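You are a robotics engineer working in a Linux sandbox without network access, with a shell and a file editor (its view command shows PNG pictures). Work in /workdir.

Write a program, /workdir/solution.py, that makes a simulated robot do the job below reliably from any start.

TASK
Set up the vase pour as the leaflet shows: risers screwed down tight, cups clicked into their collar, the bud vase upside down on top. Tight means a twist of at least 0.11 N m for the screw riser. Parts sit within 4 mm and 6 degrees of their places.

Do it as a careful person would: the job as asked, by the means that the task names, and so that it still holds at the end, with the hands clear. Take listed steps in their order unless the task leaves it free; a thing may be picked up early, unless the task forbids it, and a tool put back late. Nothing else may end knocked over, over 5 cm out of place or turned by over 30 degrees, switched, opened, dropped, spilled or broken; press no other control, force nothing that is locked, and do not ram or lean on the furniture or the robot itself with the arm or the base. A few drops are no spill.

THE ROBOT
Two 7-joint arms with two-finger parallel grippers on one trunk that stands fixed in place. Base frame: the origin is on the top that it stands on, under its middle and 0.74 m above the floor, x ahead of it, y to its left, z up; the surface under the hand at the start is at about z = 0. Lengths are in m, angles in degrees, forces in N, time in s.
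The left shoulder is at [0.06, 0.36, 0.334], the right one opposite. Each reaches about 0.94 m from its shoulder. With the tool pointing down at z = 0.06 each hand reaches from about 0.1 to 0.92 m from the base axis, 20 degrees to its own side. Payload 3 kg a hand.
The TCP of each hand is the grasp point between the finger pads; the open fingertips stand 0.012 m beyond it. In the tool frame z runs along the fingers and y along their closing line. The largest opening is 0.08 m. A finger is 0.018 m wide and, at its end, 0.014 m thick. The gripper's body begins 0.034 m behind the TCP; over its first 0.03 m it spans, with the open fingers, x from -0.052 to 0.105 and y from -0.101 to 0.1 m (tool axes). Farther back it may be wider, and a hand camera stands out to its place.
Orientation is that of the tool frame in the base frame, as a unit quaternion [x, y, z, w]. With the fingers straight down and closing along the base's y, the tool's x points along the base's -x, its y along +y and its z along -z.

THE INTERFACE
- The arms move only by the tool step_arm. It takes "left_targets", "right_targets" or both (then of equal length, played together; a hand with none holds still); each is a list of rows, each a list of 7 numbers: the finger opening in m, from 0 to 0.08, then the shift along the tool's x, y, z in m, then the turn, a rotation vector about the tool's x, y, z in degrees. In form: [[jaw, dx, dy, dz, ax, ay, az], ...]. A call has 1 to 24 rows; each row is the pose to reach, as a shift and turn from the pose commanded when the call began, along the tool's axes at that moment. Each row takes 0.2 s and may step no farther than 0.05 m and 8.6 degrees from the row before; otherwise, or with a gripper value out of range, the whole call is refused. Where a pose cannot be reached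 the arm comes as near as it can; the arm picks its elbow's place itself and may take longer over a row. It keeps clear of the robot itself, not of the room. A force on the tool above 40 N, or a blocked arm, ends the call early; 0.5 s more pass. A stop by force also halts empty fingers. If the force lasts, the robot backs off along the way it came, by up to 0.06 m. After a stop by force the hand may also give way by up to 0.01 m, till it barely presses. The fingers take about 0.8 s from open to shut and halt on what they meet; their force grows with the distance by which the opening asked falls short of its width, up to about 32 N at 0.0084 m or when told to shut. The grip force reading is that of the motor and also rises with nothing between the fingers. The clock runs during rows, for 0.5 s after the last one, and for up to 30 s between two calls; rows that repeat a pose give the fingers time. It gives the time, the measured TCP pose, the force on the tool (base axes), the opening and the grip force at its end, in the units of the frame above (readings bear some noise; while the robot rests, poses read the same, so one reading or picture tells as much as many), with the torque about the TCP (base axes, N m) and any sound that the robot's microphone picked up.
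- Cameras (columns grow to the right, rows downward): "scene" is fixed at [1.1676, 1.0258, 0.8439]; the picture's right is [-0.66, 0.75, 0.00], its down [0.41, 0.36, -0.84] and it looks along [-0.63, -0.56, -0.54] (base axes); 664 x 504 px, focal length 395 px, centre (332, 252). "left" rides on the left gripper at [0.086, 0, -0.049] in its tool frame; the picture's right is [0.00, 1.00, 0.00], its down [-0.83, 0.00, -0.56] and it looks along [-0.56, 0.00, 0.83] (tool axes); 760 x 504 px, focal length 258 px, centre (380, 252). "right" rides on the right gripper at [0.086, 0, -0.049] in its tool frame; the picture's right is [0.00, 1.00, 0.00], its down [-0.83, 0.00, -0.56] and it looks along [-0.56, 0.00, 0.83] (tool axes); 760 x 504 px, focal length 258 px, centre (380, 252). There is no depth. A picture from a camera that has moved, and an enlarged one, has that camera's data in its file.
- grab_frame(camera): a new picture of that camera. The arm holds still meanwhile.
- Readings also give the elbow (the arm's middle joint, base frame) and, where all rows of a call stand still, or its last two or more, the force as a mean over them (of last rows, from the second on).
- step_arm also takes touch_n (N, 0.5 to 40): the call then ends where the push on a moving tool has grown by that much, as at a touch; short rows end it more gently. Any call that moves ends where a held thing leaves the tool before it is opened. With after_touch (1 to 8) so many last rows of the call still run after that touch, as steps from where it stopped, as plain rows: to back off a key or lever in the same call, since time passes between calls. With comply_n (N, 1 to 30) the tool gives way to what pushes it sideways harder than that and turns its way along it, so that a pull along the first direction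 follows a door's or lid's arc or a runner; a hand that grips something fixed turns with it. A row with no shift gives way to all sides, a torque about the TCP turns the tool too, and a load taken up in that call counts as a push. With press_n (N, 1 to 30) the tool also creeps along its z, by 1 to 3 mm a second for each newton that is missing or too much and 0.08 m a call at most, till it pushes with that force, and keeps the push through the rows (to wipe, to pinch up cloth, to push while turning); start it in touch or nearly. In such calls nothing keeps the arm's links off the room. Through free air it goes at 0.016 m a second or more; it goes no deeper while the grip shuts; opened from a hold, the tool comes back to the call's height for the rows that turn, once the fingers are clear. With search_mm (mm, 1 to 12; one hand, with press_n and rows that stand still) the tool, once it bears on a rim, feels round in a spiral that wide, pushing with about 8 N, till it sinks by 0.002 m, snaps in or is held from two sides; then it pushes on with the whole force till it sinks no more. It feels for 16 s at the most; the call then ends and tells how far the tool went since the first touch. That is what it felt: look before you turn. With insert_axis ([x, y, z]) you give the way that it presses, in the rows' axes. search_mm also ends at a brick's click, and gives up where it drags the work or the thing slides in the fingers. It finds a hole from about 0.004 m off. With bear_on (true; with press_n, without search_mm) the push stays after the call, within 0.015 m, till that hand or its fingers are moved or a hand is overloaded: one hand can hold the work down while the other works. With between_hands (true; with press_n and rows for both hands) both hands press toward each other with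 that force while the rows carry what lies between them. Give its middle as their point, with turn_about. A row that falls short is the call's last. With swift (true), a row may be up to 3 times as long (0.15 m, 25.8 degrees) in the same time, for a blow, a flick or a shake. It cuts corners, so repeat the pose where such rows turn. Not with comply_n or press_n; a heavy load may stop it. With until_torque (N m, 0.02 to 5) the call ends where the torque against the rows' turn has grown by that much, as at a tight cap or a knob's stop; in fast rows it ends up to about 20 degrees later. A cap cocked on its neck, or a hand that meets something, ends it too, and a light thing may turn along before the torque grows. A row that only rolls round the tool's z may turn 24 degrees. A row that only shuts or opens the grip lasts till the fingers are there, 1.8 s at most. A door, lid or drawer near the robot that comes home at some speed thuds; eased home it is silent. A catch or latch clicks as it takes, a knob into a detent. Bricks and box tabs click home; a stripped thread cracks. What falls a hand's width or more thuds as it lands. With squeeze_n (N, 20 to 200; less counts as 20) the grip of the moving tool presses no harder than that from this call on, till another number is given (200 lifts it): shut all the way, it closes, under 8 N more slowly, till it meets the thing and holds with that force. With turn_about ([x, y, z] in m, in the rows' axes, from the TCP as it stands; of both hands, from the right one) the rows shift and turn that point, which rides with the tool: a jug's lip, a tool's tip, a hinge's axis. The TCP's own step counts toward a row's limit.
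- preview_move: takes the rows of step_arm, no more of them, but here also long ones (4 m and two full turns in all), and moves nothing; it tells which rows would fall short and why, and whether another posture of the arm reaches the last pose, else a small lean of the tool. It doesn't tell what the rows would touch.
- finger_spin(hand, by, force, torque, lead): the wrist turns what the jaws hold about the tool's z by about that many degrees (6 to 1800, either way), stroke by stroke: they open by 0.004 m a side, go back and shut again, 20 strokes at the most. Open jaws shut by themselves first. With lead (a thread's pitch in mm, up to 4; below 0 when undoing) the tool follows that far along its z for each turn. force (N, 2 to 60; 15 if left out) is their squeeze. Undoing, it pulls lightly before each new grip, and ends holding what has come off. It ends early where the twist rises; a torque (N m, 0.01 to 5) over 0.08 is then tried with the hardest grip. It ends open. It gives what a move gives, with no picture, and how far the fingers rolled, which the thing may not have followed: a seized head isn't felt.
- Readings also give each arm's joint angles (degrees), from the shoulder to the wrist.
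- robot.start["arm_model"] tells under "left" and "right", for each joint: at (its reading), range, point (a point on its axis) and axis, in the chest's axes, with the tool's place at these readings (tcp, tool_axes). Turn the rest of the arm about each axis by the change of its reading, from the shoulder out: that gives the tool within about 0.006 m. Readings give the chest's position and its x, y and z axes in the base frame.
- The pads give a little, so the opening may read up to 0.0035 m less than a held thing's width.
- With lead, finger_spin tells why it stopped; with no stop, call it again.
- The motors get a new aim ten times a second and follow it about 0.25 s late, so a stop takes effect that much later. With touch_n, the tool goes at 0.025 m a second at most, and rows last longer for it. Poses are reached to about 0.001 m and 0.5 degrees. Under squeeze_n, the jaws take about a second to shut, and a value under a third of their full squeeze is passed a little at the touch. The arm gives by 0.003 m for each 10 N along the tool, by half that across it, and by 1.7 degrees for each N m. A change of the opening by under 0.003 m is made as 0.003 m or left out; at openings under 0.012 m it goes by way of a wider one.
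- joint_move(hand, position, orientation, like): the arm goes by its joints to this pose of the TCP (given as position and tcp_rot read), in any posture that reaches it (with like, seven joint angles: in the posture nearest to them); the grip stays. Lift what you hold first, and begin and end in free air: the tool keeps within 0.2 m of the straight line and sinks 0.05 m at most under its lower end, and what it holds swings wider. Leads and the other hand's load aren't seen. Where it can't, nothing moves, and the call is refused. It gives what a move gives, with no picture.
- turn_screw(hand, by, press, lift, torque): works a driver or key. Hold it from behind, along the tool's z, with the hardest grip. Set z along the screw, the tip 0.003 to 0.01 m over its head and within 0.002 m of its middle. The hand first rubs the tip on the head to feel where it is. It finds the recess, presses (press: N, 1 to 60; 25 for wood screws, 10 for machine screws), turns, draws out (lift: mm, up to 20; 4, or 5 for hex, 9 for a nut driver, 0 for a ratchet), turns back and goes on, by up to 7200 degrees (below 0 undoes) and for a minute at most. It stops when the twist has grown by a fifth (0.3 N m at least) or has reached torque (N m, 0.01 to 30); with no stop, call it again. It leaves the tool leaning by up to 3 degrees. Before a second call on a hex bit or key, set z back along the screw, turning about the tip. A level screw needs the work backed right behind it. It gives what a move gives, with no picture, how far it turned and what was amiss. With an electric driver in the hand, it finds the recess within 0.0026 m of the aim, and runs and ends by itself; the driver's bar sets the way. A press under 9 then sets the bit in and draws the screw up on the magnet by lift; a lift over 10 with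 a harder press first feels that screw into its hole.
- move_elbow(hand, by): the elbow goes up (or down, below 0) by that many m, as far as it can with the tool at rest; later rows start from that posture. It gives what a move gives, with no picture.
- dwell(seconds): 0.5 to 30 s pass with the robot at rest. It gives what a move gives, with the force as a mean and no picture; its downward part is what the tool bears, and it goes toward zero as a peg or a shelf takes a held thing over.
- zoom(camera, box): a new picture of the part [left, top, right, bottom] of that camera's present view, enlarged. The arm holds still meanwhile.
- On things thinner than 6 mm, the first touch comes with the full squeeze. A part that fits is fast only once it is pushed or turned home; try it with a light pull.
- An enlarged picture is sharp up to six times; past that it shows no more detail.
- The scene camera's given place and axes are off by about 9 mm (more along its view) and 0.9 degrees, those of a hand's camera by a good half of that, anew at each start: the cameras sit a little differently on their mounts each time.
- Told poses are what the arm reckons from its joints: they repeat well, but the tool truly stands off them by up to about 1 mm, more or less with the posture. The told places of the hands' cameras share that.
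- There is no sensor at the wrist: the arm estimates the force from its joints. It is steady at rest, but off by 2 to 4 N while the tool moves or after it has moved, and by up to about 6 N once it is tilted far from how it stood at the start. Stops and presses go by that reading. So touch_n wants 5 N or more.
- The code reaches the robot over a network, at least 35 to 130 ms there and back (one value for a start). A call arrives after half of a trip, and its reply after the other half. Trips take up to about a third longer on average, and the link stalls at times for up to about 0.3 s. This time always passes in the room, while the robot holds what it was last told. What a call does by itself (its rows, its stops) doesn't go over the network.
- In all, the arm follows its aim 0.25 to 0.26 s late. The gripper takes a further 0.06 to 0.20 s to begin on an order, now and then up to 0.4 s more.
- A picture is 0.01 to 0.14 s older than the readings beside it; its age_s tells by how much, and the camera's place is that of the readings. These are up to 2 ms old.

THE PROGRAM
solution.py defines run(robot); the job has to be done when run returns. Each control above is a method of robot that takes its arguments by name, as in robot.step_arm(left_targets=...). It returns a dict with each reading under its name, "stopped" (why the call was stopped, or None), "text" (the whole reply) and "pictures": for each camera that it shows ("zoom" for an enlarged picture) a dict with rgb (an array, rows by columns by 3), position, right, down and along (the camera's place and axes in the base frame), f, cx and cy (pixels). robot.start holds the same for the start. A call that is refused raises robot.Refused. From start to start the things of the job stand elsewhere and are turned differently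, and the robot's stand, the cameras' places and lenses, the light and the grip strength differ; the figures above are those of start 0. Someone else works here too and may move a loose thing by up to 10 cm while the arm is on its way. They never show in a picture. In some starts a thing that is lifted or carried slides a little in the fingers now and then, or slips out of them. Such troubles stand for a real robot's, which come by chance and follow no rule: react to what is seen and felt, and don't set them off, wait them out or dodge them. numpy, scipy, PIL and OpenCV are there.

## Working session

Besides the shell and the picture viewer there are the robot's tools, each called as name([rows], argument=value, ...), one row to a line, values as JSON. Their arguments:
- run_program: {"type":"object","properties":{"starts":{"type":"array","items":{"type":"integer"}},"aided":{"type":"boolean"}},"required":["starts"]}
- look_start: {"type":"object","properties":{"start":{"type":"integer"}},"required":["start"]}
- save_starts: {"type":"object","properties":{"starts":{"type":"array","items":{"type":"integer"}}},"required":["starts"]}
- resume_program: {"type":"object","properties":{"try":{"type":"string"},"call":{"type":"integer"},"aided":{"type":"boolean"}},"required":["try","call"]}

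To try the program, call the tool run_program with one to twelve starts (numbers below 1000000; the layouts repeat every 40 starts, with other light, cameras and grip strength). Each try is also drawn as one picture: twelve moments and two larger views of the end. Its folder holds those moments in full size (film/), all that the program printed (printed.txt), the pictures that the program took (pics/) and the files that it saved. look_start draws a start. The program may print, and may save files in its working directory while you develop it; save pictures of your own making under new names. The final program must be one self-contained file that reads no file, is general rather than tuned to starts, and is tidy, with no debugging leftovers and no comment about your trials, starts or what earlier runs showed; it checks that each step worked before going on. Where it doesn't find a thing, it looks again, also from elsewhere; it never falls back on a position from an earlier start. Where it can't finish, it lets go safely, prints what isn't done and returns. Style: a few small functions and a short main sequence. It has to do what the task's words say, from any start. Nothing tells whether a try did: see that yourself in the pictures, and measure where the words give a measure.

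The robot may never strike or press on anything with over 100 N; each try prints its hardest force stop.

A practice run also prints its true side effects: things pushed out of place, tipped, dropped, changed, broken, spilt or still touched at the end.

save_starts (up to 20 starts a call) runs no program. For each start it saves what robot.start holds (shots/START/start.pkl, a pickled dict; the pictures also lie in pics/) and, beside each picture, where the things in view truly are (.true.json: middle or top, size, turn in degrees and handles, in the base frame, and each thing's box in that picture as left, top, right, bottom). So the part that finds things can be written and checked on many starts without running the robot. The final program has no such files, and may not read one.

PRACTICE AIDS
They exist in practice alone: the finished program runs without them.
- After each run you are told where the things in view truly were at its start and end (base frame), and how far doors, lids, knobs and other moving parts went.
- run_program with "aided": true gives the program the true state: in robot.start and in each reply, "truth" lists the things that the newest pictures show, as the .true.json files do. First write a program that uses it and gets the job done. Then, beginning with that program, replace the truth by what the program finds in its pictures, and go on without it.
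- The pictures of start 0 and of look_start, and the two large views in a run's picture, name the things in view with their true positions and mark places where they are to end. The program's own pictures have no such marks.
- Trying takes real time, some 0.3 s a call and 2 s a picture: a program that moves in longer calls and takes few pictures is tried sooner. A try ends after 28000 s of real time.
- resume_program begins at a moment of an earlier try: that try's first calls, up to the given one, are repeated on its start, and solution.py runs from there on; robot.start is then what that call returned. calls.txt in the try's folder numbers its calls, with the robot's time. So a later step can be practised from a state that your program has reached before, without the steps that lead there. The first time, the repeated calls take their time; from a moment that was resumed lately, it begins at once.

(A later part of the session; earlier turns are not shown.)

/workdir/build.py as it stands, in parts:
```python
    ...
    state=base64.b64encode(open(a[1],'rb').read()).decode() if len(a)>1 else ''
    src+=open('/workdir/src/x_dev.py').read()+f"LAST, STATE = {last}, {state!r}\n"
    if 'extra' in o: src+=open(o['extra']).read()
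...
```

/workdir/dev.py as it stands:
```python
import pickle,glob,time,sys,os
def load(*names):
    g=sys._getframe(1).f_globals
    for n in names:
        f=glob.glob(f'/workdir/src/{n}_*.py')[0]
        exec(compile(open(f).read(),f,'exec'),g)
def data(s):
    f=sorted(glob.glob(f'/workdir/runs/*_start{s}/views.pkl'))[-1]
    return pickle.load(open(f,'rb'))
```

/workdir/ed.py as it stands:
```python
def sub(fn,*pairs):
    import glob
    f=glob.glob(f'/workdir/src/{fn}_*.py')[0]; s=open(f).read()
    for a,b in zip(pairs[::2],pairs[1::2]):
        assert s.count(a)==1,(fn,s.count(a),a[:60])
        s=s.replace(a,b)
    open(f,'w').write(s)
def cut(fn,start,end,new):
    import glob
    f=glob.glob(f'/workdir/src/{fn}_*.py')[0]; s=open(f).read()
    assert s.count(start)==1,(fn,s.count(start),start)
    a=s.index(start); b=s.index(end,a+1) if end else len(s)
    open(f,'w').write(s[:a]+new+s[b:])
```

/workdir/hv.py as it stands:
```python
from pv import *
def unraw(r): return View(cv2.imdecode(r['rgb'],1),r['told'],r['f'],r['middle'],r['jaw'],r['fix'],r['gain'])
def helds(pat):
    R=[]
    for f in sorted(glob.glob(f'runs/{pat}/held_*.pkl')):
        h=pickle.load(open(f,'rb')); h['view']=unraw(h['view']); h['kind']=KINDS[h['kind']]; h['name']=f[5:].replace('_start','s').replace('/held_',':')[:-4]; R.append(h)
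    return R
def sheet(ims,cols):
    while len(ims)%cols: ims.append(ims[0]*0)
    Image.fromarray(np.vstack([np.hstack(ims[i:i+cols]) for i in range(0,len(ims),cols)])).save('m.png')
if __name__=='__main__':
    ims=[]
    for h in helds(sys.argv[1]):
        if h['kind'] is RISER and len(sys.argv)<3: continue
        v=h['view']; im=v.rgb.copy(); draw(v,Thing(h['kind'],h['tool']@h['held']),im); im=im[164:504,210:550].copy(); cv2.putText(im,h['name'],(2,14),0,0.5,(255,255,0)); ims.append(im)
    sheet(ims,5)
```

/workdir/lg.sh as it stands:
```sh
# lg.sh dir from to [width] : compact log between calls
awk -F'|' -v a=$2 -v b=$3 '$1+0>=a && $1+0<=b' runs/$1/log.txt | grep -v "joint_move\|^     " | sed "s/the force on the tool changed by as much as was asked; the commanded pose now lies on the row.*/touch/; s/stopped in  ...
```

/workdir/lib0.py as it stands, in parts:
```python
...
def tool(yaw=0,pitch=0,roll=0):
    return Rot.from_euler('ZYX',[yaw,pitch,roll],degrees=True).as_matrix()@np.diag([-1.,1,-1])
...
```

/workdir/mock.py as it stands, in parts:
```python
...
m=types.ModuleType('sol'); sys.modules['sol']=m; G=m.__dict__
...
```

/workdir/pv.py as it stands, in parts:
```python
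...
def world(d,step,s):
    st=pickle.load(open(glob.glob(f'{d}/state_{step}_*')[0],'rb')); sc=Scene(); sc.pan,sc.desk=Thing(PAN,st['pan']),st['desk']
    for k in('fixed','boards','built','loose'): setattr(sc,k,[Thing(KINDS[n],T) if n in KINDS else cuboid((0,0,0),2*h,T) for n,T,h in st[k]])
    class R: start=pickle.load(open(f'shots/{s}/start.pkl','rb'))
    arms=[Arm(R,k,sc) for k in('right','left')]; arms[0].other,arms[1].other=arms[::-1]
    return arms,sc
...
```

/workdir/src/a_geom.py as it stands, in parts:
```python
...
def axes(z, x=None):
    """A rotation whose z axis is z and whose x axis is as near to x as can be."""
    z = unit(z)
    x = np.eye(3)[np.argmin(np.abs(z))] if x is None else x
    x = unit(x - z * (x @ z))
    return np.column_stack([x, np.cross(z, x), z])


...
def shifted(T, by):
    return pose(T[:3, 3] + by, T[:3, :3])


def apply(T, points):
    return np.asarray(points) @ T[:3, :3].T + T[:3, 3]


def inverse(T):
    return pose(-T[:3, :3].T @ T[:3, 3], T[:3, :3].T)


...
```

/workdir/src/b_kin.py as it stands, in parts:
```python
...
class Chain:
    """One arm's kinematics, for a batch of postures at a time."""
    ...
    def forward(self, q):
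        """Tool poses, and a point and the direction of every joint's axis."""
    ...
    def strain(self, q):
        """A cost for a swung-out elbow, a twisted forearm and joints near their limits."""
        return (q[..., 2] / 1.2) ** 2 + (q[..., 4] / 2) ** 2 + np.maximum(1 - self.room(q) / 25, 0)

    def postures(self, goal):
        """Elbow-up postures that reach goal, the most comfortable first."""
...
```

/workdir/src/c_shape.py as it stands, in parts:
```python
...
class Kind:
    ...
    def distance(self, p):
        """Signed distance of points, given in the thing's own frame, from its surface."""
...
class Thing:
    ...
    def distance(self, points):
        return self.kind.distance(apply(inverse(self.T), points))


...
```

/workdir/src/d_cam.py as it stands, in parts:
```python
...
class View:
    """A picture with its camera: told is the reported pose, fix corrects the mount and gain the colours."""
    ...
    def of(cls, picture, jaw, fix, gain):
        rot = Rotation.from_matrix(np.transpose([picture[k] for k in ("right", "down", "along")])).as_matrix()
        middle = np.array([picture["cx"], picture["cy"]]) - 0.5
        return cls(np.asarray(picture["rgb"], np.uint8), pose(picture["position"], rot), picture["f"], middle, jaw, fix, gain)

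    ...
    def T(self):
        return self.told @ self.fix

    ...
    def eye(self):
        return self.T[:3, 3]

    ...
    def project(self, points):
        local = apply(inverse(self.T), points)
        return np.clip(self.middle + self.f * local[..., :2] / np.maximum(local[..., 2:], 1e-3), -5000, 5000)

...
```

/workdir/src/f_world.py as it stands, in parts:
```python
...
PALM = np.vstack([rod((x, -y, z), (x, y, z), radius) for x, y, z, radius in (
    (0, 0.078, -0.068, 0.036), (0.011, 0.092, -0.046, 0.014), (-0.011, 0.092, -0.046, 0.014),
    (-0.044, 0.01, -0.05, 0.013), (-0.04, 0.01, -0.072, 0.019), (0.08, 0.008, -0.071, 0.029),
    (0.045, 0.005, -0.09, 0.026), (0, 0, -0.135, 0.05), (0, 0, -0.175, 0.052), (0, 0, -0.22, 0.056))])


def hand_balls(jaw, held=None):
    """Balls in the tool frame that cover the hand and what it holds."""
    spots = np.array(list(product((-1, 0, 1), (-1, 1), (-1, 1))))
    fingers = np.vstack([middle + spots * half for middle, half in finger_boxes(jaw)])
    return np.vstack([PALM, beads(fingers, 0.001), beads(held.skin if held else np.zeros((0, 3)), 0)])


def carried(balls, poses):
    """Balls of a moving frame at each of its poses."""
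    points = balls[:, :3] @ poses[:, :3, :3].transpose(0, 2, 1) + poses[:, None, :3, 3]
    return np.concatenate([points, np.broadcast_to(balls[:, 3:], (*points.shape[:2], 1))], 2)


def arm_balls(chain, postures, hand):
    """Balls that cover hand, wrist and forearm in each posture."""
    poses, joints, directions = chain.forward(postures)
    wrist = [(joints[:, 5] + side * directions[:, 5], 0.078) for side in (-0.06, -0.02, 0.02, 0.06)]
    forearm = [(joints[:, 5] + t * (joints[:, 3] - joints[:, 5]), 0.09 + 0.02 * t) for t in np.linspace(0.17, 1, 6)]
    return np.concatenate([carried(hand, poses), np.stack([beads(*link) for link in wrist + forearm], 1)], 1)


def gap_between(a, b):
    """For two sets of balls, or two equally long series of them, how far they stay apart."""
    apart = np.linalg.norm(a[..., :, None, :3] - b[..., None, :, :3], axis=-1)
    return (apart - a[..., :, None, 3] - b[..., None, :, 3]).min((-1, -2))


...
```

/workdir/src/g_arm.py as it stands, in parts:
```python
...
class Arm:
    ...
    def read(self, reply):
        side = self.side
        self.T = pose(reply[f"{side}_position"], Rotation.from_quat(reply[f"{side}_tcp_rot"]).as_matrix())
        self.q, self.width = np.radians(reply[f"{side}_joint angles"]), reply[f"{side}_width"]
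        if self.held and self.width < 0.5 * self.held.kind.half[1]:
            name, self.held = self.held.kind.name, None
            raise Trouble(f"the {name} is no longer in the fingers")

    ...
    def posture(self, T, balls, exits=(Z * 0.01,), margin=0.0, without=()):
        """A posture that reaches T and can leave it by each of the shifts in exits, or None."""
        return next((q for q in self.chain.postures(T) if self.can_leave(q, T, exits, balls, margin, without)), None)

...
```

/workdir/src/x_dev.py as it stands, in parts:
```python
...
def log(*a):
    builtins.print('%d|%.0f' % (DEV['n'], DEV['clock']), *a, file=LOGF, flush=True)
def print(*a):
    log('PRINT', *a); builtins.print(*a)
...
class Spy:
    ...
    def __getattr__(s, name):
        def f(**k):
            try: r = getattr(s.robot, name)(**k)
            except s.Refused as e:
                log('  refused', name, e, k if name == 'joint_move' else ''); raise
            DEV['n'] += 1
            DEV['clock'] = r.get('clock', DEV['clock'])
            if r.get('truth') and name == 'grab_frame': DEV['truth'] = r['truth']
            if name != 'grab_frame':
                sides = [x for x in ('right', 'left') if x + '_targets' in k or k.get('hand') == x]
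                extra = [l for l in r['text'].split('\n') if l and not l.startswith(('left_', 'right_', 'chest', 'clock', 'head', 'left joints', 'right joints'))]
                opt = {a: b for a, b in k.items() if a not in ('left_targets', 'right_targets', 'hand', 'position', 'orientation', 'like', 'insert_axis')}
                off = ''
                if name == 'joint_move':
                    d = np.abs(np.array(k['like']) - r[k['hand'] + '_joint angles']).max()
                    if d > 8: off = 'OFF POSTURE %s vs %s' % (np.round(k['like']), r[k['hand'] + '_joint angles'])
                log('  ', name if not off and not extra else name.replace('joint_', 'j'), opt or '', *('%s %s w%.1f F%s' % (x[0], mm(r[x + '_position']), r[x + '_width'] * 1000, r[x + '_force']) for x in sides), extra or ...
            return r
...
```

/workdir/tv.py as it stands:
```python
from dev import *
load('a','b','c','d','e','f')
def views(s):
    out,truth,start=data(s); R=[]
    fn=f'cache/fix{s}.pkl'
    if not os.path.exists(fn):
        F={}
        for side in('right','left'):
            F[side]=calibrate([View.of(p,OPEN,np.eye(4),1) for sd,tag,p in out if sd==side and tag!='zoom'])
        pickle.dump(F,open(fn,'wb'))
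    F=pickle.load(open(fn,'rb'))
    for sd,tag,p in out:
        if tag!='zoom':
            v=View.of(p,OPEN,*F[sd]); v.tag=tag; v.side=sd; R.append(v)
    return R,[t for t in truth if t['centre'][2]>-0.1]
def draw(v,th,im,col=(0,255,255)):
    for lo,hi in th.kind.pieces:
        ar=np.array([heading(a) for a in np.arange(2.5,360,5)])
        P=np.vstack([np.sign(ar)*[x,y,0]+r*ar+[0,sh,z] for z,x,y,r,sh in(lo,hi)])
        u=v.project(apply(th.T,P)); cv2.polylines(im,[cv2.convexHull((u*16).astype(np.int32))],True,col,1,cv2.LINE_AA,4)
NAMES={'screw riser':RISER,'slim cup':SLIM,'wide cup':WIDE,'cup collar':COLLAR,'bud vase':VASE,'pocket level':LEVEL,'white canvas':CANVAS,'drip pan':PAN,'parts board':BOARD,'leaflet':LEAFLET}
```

View /workdir/runs/020_start2/film.png

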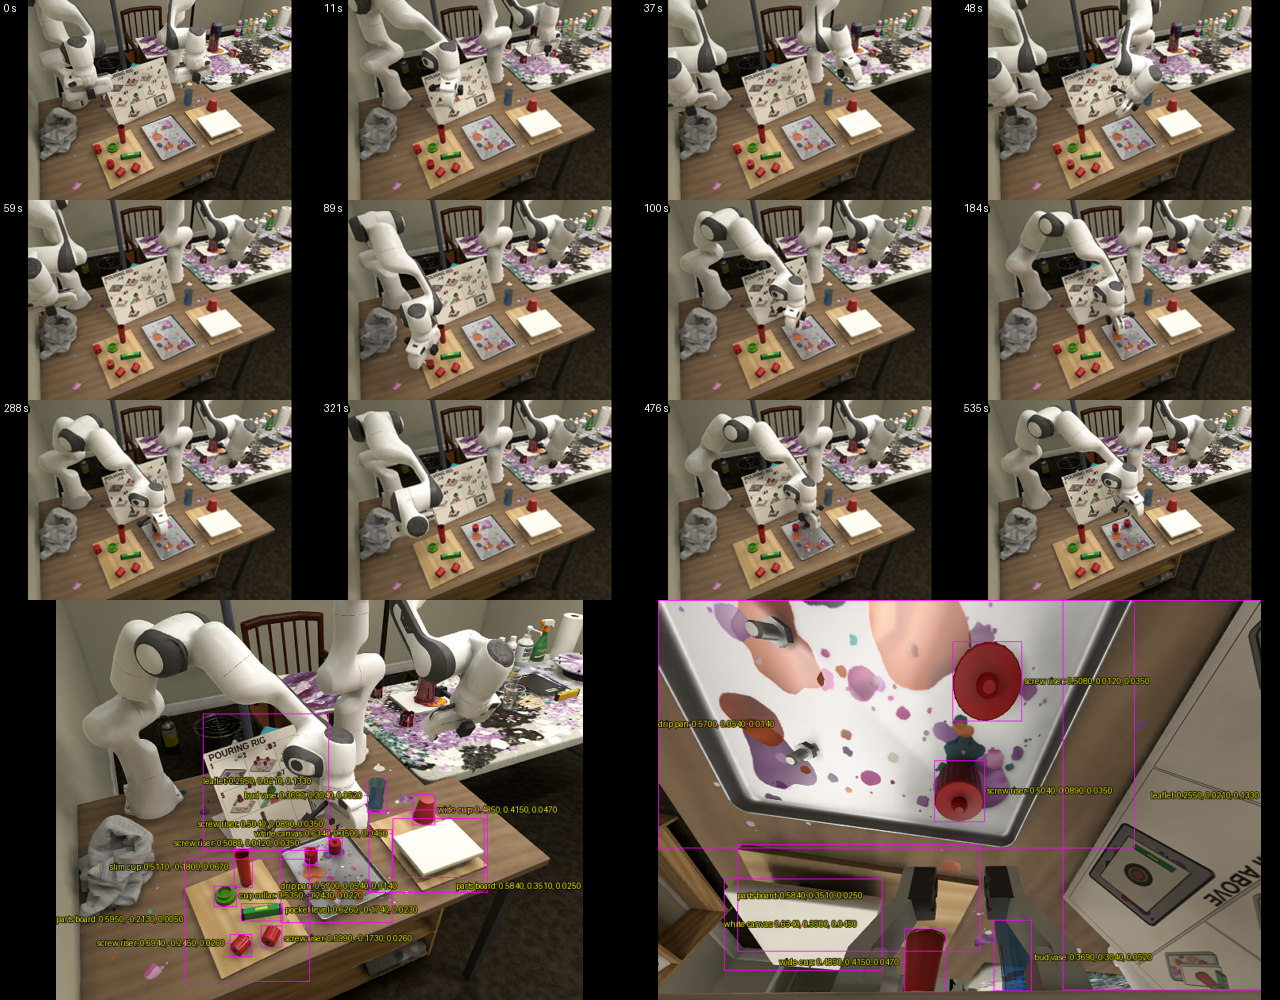

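```bash
cd /workdir && cat > t23.py <<'E'
from hv import *
arms,sc=world('runs/020_start2',1,2); arm=arms[0]
h=helds('020_start2')[1]; T=h['tool']; print(T.round(3))
L=sc.fixed[0]; print('leaflet',L.T.round(3))
T2=shifted(T,-Z*0.029)
for q in arm.chain.postures(T2):
    b=arm_balls(arm.chain,q[None],PALM)[0]; g=L.distance(b[:,:3])-b[:,3]
    print(np.degrees(q).round(),'strain %.2f'%arm.chain.strain(q),'gap wrist',(g[-10:-6]*1000).round(),'forearm',(g[-6:]*1000).round(), 'elbow',arm.chain.forward(q[None])[1][0,3].round(3))
print(arm.chain.points.round(3),arm.chain.axes.round(2),np.degrees(arm.chain.zero))
E
python3 t23.py; ls runs/020_start2/pics | tail; cat runs/020_start2/pics/$(ls runs/020_start2/pics | tail -2 | head -1) | head -c 1500
```

```text
[[-0.793  0.001  0.61   0.503]
 [-0.001  1.    -0.002  0.09 ]
 [-0.61  -0.002 -0.793  0.073]
 [ 0.     0.     0.     1.   ]]
leaflet [[ 0.187  0.982  0.     0.256]
 [-0.982  0.187  0.     0.022]
 [ 0.     0.     1.     0.132]
 [ 0.     0.     0.     1.   ]]
[ 84.  47. -40. 117. -50.   5. 109.] strain 1.12 gap wrist [152. 108.  63.  19.] forearm [ 46.  12.  12.  44.  89. 142.] elbow [ 0.142 -0.094  0.505]
[119.  86. -65. 112.  88.  28.  12.] strain 1.95 gap wrist [-27. -28. -30. -32.] forearm [ -89. -105.  -46.   13.   70.  130.] elbow [-0.026 -0.045  0.323]
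[[ 0.06  -0.36   0.334]
 [ 0.06  -0.36   0.334]
 [-0.05  -0.369  0.63 ]
 [ 0.026 -0.354  0.659]
 [ 0.384 -0.295  0.508]
 [ 0.384 -0.295  0.508]
 [ 0.471 -0.281  0.401]] [[ 0.    0.    1.  ]
 [-0.09  1.    0.  ]
 [-0.35 -0.03  0.94]
 [-0.18  0.98 -0.03]
 [ 0.81  0.13 -0.57]
 [-0.16  0.99 -0.  ]
 [-0.   -0.   -1.  ]] [  5.01 -20.49   5.66 145.07   2.39  55.37   8.92]
107_right.json
107_right.png
109_right.json
109_right.png
112_right.json
112_right.png
115_right.json
115_right.png
122_right.json
122_right.png
{"position": [0.4053, 0.0893, 0.0587], "right": [-0.0, 1.0, -0.001], "down": [0.3149, 0.0011, 0.9492], "along": [0.9492, -0.0003, -0.3149], "f": 258.5, "cx": 380.0, "cy": 252.0, "age_s": 0.041}
```

```bash
cd /workdir && python3 - <<'E'
from ed import *
cut('f','def arm_balls','def gap_between','''def arm_balls(chain, postures, hand):
    """Balls that cover hand, wrist and forearm in each posture."""
    poses, joints, directions = chain.forward(postures)
    centres = joints[:, None, 5] + FOREARM @ directions[:, [4, 5, 6]]
    centres = np.concatenate([centres, joints[:, None, 6] - 0.03 * poses[:, None, :3, 2], joints[:, None, 3]], 1)
    return np.concatenate([carried(hand, poses), np.insert(centres, 3, ARM_RADIUS, 2)], 1)


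''')
sub('f','''def hand_balls(''','''def hand_balls(''')
sub('f','''(0, 0, -0.22, 0.056))])
''','''(0, 0, -0.22, 0.056))])
# The forearm, from the wrist: along its own axis, and along the wrist's, to which side it bulges.
FOREARM = np.array([[-back, aside, 0] for back, bulge in ((0, 0.075), (0.06, 0.07), (0.12, 0.06), (0.18, 0.05), (0.24, 0.02))
                    for aside in (0, bulge)] + [[-0.3, 0, 0]])
ARM_RADIUS = 0.075
''')
E
cat > t24.py <<'E'
from hv import *
ims=[]
for s in (0,2,3,5):
    st=pickle.load(open(f'shots/{s}/start.pkl','rb')); v=View.of(st['pictures']['scene'],0.08,np.eye(4),np.ones(3)); im=cv2.resize(v.rgb,None,fx=2,fy=2)
    for side in('left','right'):
        c=Chain(st,side); q=np.radians(st[side+'_joint angles'])
        if s==0: print(side,c.axes.round(2).tolist(),c.points.round(3).tolist(),c.tool[:3,3])
        for b in arm_balls(c,q[None],PALM[-9:])[0]:
            p=v.project(b[:3]); z=apply(inverse(v.T),b[:3])[2]; cv2.circle(im,tuple((2*p+0.5).astype(int).tolist()),int(2*v.f*b[3]/z),(0,255,0),1)
    ims.append(im[:520,150:1150])
sheet(ims,2)
E
python3 t24.py; python3 t23.py 2>&1 | grep strain; python3 - <<'E'
import re
s=open('/workdir/t23.py').read().replace("(g[-10:-6]*1000).round(),'forearm',(g[-6:]*1000).round()","(g[-13:]*1000).round()"); exec(s)
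E
```

```text
left [[0.0, 0.0, -1.0], [0.29, 0.96, 0.0], [-0.01, 0.0, -1.0], [0.37, 0.93, -0.0], [-0.79, 0.32, 0.52], [0.37, 0.93, 0.0], [0.0, -0.0, 1.0]] [[0.06, 0.36, 0.334], [0.06, 0.36, 0.334], [0.064, 0.359, 0.65], [0.14, 0.328, 0.649], [0.485, 0.19, 0.52], [0.485, 0.19, 0.52], [0.566, 0.157, 0.413]] [0.5663 0.1572 0.3126]
right [[0.0, 0.0, 1.0], [-0.14, 0.99, 0.0], [-0.22, -0.03, 0.97], [-0.25, 0.97, -0.03], [0.77, 0.18, -0.61], [-0.23, 0.97, -0.0], [0.0, -0.0, -1.0]] [[0.06, -0.36, 0.334], [0.06, -0.36, 0.334], [-0.01, -0.37, 0.642], [0.067, -0.35, 0.661], [0.412, -0.267, 0.491], [0.412, -0.267, 0.491], [0.498, -0.247, 0.384]] [ 0.4977 -0.2466  0.2841]
[ 84.  47. -40. 117. -50.   5. 109.] strain 1.12 gap wrist [ 1. 53. -5. 56.] forearm [ 11.  85.  70. 127.  86. 177.] elbow [ 0.142 -0.094  0.505]
[119.  86. -65. 112.  88.  28.  12.] strain 1.95 gap wrist [-70. -94. -96. -36.] forearm [-38.  23.  22.  79.  86. 165.] elbow [-0.026 -0.045  0.323]
[[-0.793  0.001  0.61   0.503]
 [-0.001  1.    -0.002  0.09 ]
 [-0.61  -0.002 -0.793  0.073]
 [ 0.     0.     0.     1.   ]]
leaflet [[ 0.187  0.982  0.     0.256]
 [-0.982  0.187  0.     0.022]
 [ 0.     0.     1.     0.132]
 [ 0.     0.     0.     1.   ]]
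[ 84.  47. -40. 117. -50.   5. 109.] strain 1.12 gap wrist [ 88.   5.  75.   1.  53.  -5.  56.  11.  85.  70. 127.  86. 177.] elbow [ 0.142 -0.094  0.505]
[119.  86. -65. 112.  88.  28.  12.] strain 1.95 gap wrist [-26. -29. -67. -70. -94. -96. -36. -38.  23.  22.  79.  86. 165.] elbow [-0.026 -0.045  0.323]
[[ 0.06  -0.36   0.334]
 [ 0.06  -0.36   0.334]
 [-0.05  -0.369  0.63 ]
 [ 0.026 -0.354  0.659]
 [ 0.384 -0.295  0.508]
 [ 0.384 -0.295  0.508]
 [ 0.471 -0.281  0.401]] [[ 0.    0.    1.  ]
 [-0.09  1.    0.  ]
 [-0.35 -0.03  0.94]
 [-0.18  0.98 -0.03]
 [ 0.81  0.13 -0.57]
 [-0.16  0.99 -0.  ]
 [-0.   -0.   -1.  ]] [  5.01 -20.49   5.66 145.07   2.39  55.37   8.92]
```

View /workdir/m.png

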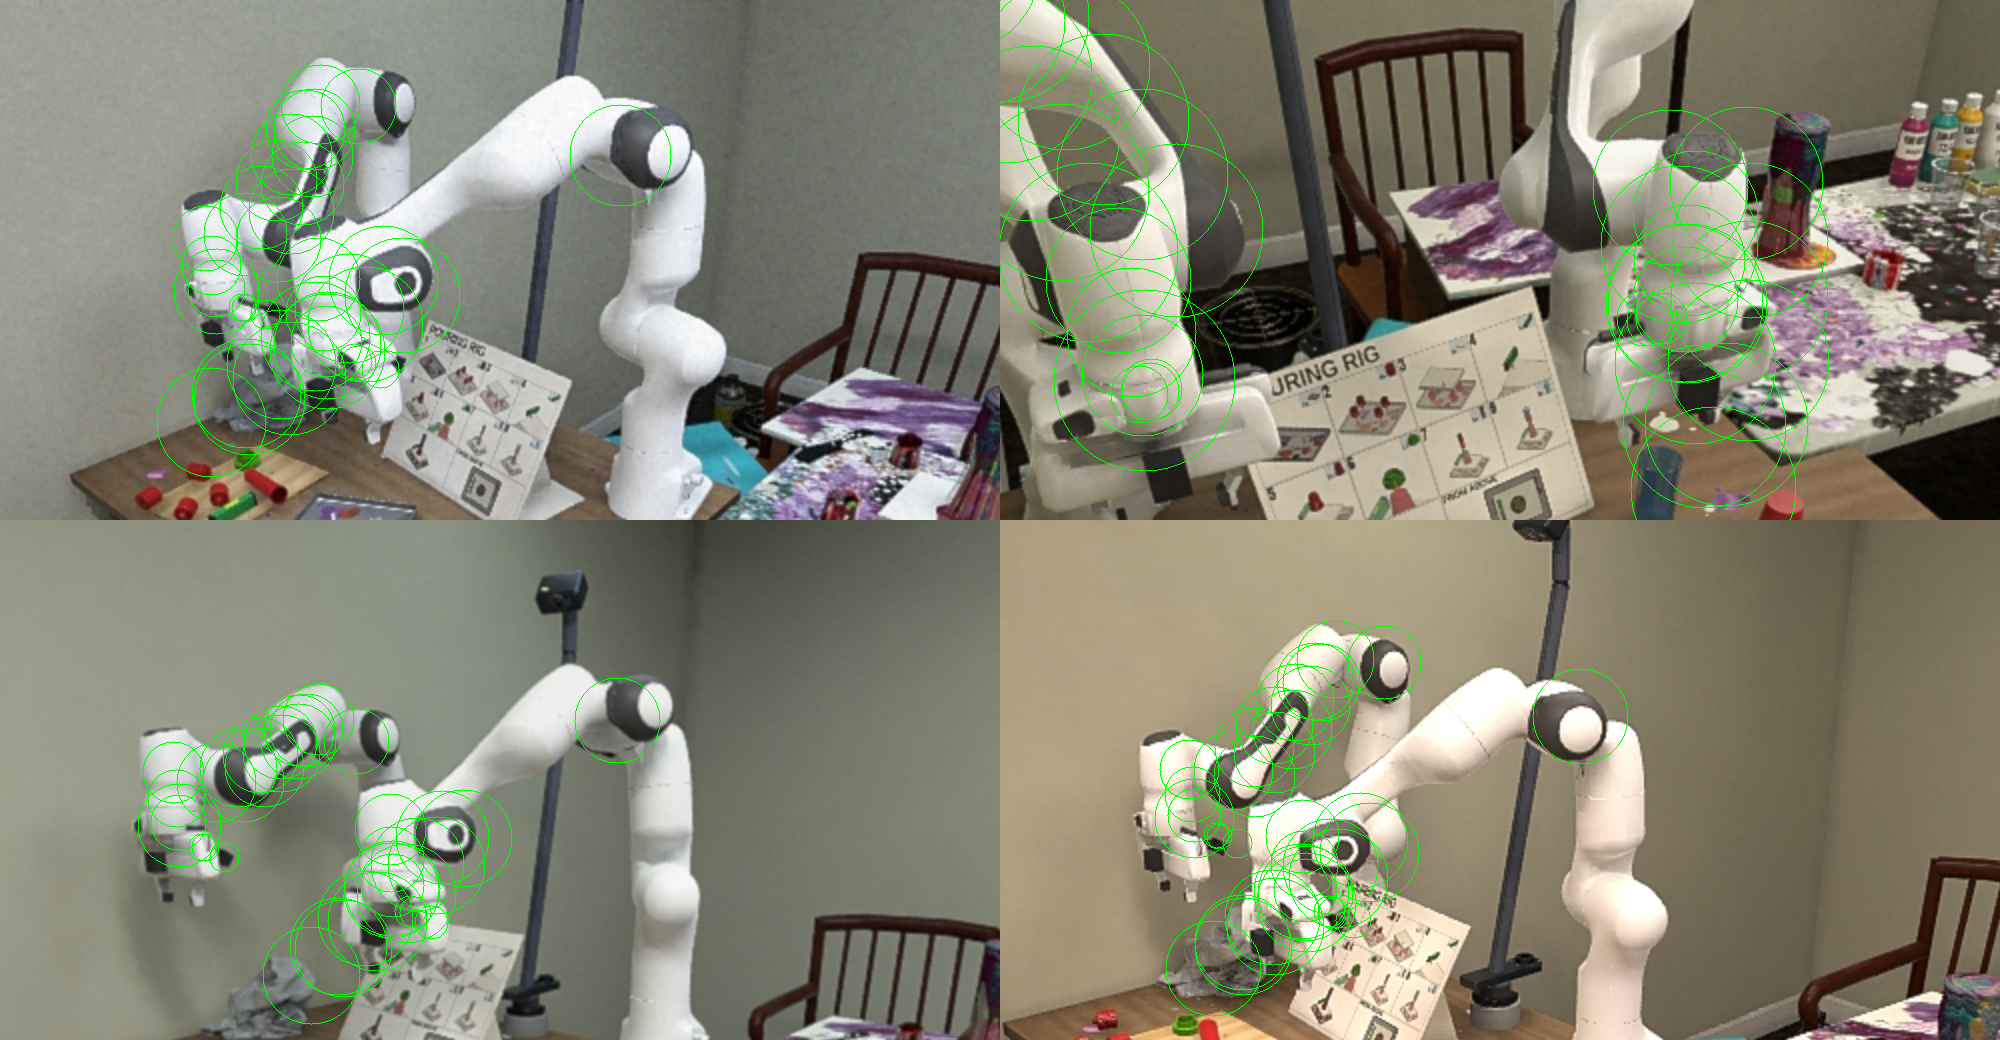

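```bash
cd /workdir && python3 - <<'E'
from ed import *
cut('f','def arm_balls','def gap_between','''def arm_balls(chain, postures, hand):
    """Balls that cover hand, wrist and forearm in each posture."""
    poses, joints, directions = chain.forward(postures)
    outward = np.sign(chain.axes[4] @ (chain.points[5] - chain.points[3]))
    centres = np.concatenate([joints[:, 5:6] + FOREARM * (outward, 1) @ directions[:, 4:6], joints[:, 3:4]], 1)
    return np.concatenate([carried(hand, poses), np.insert(centres, 3, ARM_RADIUS, 2)], 1)


''')
cut('f','(0, 0, -0.22, 0.056))])','def hand_balls','''(0, 0, -0.235, 0.062))])
# The forearm from the wrist on: along its own axis, and along the wrist's axis, to which side it bulges.
FOREARM = np.array([[-back, aside] for back, bulge in ((0, 0.075), (0.06, 0.07), (0.12, 0.06), (0.18, 0.05), (0.24, 0.02))
                    for aside in (0, bulge)] + [[-0.3, 0]])
ARM_RADIUS = 0.085


''')
s=open('src/x_dev.py').read()
s=s.replace("""                log('  ', name if not off""","""                if any('leant' in l or 'blocked' in l for l in extra): off += ' JOINTS %s %s' % (r['right_joint angles'], r['left_joint angles'])
                extra = [l for l in extra if not l.startswith('stops so far')]
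                log('  ', name if not off""")
open('src/x_dev.py','w').write(s)
E
python3 t24.py >/dev/null; python3 - <<'E'
from PIL import Image
Image.open('/workdir/m.png').resize((1200,624)).save('/workdir/m.png')
E
cat mall.sh; bash lg.sh 020_start12 40 225 150 | grep -v " s  r\|refit"
```

```text
(python3 mock.py 0 2 4 6 8 10 12 14 16 $1 > o1.txt 2>&1 &  python3 mock.py 1 3 5 7 9 11 13 15 $1 > o2.txt 2>&1; wait); cat o1.txt o2.txt | uniq -c | cut -c5-200
40|61 survey 
44|82 pan pan [555.1 21.6 10.0] tilt 0.0 yaw 87.3 | err [0.1 1.6 -0.0] tilt 0 yaw 87.0
48|88 plan right riser tool tilt 23 cam z -0.38 pitch 67 at [617.1 -335.5 29.7]
52|95 PRINT Setback: the riser has moved
52|95 === STEP 1 riser cpu 29
63|109    jmove  l [481.2 199.5 322.8] w79.9 F[2.7, -1.2, 3.2]  OFF POSTURE [ 18.  -3.   0. 121.   7.  83.  16.] vs [5.7, -3.5, 12.2, 121.4, 7.1, 82.9
70|116 pan pan [555.4 20.7 10.0] tilt 0.0 yaw 87.4 | err [0.4 0.7 -0.0] tilt 0 yaw 87.0
70|116 survey 
75|125 pan pan [555.1 21.4 10.0] tilt 0.0 yaw 87.4 | err [0.1 1.4 -0.0] tilt 0 yaw 87.0
79|130 plan right riser tool tilt 23 cam z -0.38 pitch 67 at [586.4 -332.7 29.5]
85|141 s {'touch_n': 8} r [585.6 -331.9 30.7] w51.1 F[1.4, 1.9, 2.5]  
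86|142 s {'squeeze_n': 200} r [585.4 -332.1 30.4] w35.2 F[-1.0, 1.2, 1.9]  
87|142 held riser [590.6 -330.0 27.6] tilt 90.0 yaw -157.8 | err [-1.4 0.0 0.6] tilt 90 yaw -68.0 truth-expected in tool [-0.9 -0.6 1.1]
89|144 PRINT Setback: the riser is no longer in the fingers
89|144 === STEP 1 riser cpu 32
109|169 pan pan [555.3 20.8 10.0] tilt 0.0 yaw 87.4 | err [0.3 0.8 -0.0] tilt 0 yaw 87.0
109|169 survey 
114|178 pan pan [555.2 21.2 10.0] tilt 0.0 yaw 87.4 | err [0.2 1.2 -0.0] tilt 0 yaw 87.0
118|183 plan right riser tool tilt 30 cam z 0.50 pitch 60 at [598.2 -250.4 29.3]
124|194 s {'touch_n': 8} r [597.6 -251.1 29.0] w50.0 F[-1.1, -0.5, 1.9]  
125|195 s {'squeeze_n': 200} r [597.6 -251.0 29.0] w35.2 F[-0.9, -0.6, 1.9]  
126|195 held riser [598.6 -250.7 26.4] tilt 89.8 yaw -164.0 | err [-1.4 0.3 0.4] tilt 90 yaw -74.0 truth-expected in tool [0.9 0.6 1.0]
132|208 held riser [660.3 -279.8 54.8] tilt 16.2 yaw 149.8 | err [0.3 0.2 1.8] tilt 16 yaw -120.0 truth-expected in tool [1.2 0.3 1.4]
134|211 s {'touch_n': 5} r [662.2 -280.9 38.8] w35.2 F[2.8, 2.3, 1.5] ["STOP 9: touch
135|212 s {'touch_n': 5} r [662.0 -280.8 38.8] w35.2 F[1.7, 3.0, 1.7] ["STOP 3: touch
135|212 lowered, above goal 1.7
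142|223 pan pan [555.2 21.0 10.0] tilt 0.0 yaw 87.4 | err [0.2 1.0 -0.0] tilt 0 yaw 87.0
146|228 plan right riser tool tilt 0 cam z -0.00 pitch 0 at [663.7 -281.4 34.0]
150|236 s {'touch_n': 8} r [664.3 -281.5 33.1] w51.1 F[-1.2, 0.5, 0.9]  
151|238 s {'squeeze_n': 200} r [663.8 -281.2 32.9] w35.9 F[0.5, 1.5, 1.6]  
152|238 held riser [663.8 -281.2 30.4] tilt 0.3 yaw -45.1 | err [-0.2 0.8 -1.6] tilt 0 yaw -120.0 truth-expected in tool [-0.2 -0.8 -1.6]
157|244 held riser [590.7 -44.0 70.6] tilt 0.2 yaw -37.6 | err [-0.3 0.0 -1.4] tilt 0 yaw -105.0 truth-expected in tool [-0.3 -0.1 -1.4]
159|247 s {'touch_n': 5} r [590.5 -44.2 50.6] w35.5 F[-0.5, 1.1, 1.4] ["STOP 10: touch
160|248 s {'touch_n': 5} r [590.5 -44.3 50.4] w35.5 F[0.0, 0.8, 0.5] ["STOP 3: touch
160|248 lowered, above goal 5.4
161|251 s {'press_n': 8, 'search_mm': 4} r [590.1 -44.8 43.7] w35.5 F[-2.1, 1.8, 3.0] ['the right tool went since the first touch: [-0.0002, -0.0003, 
162|252 s {'touch_n': 5} r [590.1 -44.8 43.7] w35.5 F[-2.3, 1.8, 2.9] ["STOP 3: touch
162|252 lowered, above goal -1.3
167|259 s {'touch_n': 8} r [590.0 -44.5 43.9] w52.5 F[-0.2, -0.3, 4.3]  
168|326    finger_spin {'by': 1200, 'torque': 0.25, 'lead': 1.25} r [589.9 -45.5 39.2] w55.1 F[-0.9, 0.8, 0.9] ['fingers rolled: 990.0', 'strokes: 7']
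169|390    finger_spin {'by': 1200, 'torque': 0.25, 'lead': 1.25} r [589.4 -45.6 36.1] w55.1 F[0.1, 1.3, -0.5] ['fingers rolled: 900.0', 'strokes: 6']
170|435    finger_spin {'by': 1200, 'torque': 0.25, 'lead': 1.25} r [588.5 -47.4 35.5] w55.5 F[0.0, 0.1, 2.4] ['fingers rolled: 250.0', 'strokes: 5', 
175|442 s {'touch_n': 5} r [590.0 -44.9 60.8] w22.6 F[0.0, -0.5, 1.8] ["STOP 9: touch
176|444 s {'touch_n': 5} r [590.0 -44.9 60.8] w22.6 F[0.7, 0.3, 2.3] ["STOP 3: touch
176|444 top at 48.8
177|445 === STEP 2 riser cpu 37
182|451 pan pan [555.9 20.8 10.0] tilt 0.0 yaw 84.8 | err [-0.1 0.8 -0.0] tilt 0 yaw 85.0
186|457 plan right riser tool tilt 23 cam z -0.38 pitch 67 at [578.7 -333.2 29.5]
192|468 s {'touch_n': 8} r [579.1 -333.0 30.1] w50.0 F[0.9, 1.3, 2.0]  
193|469 s {'squeeze_n': 200} r [579.2 -333.2 30.1] w35.2 F[0.3, 0.9, 2.2]  
194|469 held riser [584.4 -330.9 27.3] tilt 90.1 yaw -156.4 | err [0.4 0.1 1.3] tilt 90 yaw -66.0 truth-expected in tool [0.9 0.1 1.1]
199|478 held riser [512.7 -39.3 70.3] tilt 0.3 yaw -143.6 | err [-0.3 8.7 0.3] tilt 10 yaw 1.0 truth-expected in tool [3.1 -0.2 8.2]
199|478 SLID by truth
201|479 held riser [511.8 -39.0 70.5] tilt 0.2 yaw 131.4 | err [-0.2 -0.0 0.5] tilt 11 yaw 1.0 truth-expected in tool [-0.4 -0.2 0.1]
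203|482 s {'touch_n': 5} r [512.3 -27.4 57.2] w34.8 F[-1.7, 0.2, 1.1] ["STOP 8: touch
204|484 s {'touch_n': 5} r [512.3 -26.4 55.8] w34.8 F[-3.2, 2.2, 1.1] ["STOP 4: touch
205|485 s {'touch_n': 5} r [512.4 -26.6 56.2] w34.8 F[-4.8, 1.0, -1.0] ["STOP 3: touch
205|485 lowered, above goal 7.7
206|488 s {'press_n': 8, 'search_mm': 4} r [511.8 -26.2 50.8] w34.8 F[-2.9, -2.3, 0.3] ['the right tool went since the first touch: [-0.0004, 0.0001, 
207|489 s {'touch_n': 5} r [511.8 -26.2 50.8] w34.8 F[-2.8, -1.5, 1.3] ["STOP 3: touch
207|489 lowered, above goal 2.3
215|501 s {'touch_n': 8} r [512.7 -37.9 48.0] w52.5 F[0.1, 1.4, 1.4]  
216|568    finger_spin {'by': 1200, 'torque': 0.25, 'lead': 1.25} r [511.1 -40.1 43.9] w54.8 F[0.4, 1.5, 1.4] ['fingers rolled: 1050.0', 'strokes: 7']
217|633    finger_spin {'by': 1200, 'torque': 0.25, 'lead': 1.25} r [510.4 -40.3 40.1] w54.8 F[0.3, -0.6, 1.2] ['fingers rolled: 900.0', 'strokes: 6']
218|669    finger_spin {'by': 1200, 'torque': 0.25, 'lead': 1.25} r [510.7 -40.2 39.8] w55.5 F[0.6, 0.7, 0.7] ['fingers rolled: 215.0', 'strokes: 4', 
223|677 s {'touch_n': 5} r [511.6 -37.6 60.8] w23.3 F[1.0, -0.4, 1.1] ["STOP 9: touch
224|678 s {'touch_n': 5} r [511.7 -37.6 60.7] w23.3 F[0.9, -1.1, 1.0] ["STOP 3: touch
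224|678 top at 48.7
225|679 END cpu 39
```

View /workdir/m.png

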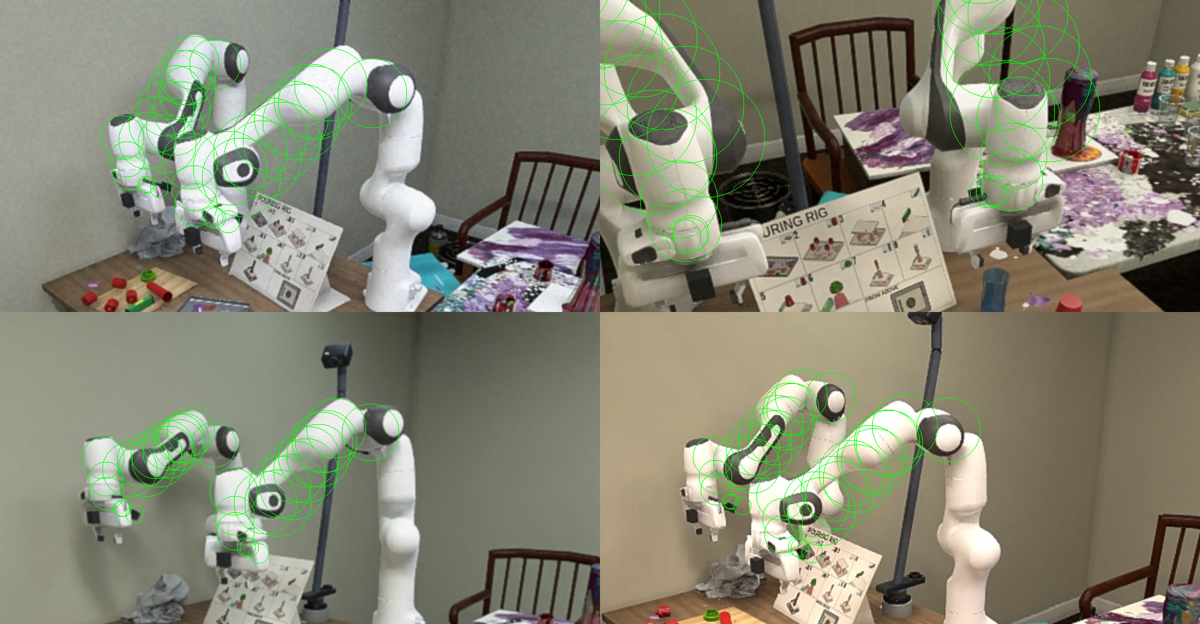

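```bash
cd /workdir && cat > t25.py <<'E'
from hv import *
ims=[]
for h in helds(sys.argv[1]):
    for g in (h['grasp'],h):
        v=g['view'] if g is h else unraw(g['view']); im=v.rgb.copy(); draw(v,Thing(h['kind'],g['tool']@g['held']),im); im=im[204:504,240:520].copy(); cv2.putText(im,h['name'],(2,14),0,0.5,(255,255,0)); ims.append(im)
sheet(ims,6)
E
python3 t25.py '020_*'; ls runs/*/held_*.pkl | wc -l; ls runs/*/held_*.pkl | cut -d/ -f2 | uniq -c; cat tv.py | sed -n '/def draw/,$p' | head -20
```

```text
45
      6 017_start0
     14 017_start1
      3 017_start12
     16 017_start14
      4 020_start12
      2 020_start2
def draw(v,th,im,col=(0,255,255)):
    for lo,hi in th.kind.pieces:
        ar=np.array([heading(a) for a in np.arange(2.5,360,5)])
        P=np.vstack([np.sign(ar)*[x,y,0]+r*ar+[0,sh,z] for z,x,y,r,sh in(lo,hi)])
        u=v.project(apply(th.T,P)); cv2.polylines(im,[cv2.convexHull((u*16).astype(np.int32))],True,col,1,cv2.LINE_AA,4)
NAMES={'screw riser':RISER,'slim cup':SLIM,'wide cup':WIDE,'cup collar':COLLAR,'bud vase':VASE,'pocket level':LEVEL,'white canvas':CANVAS,'drip pan':PAN,'parts board':BOARD,'leaflet':LEAFLET}
```

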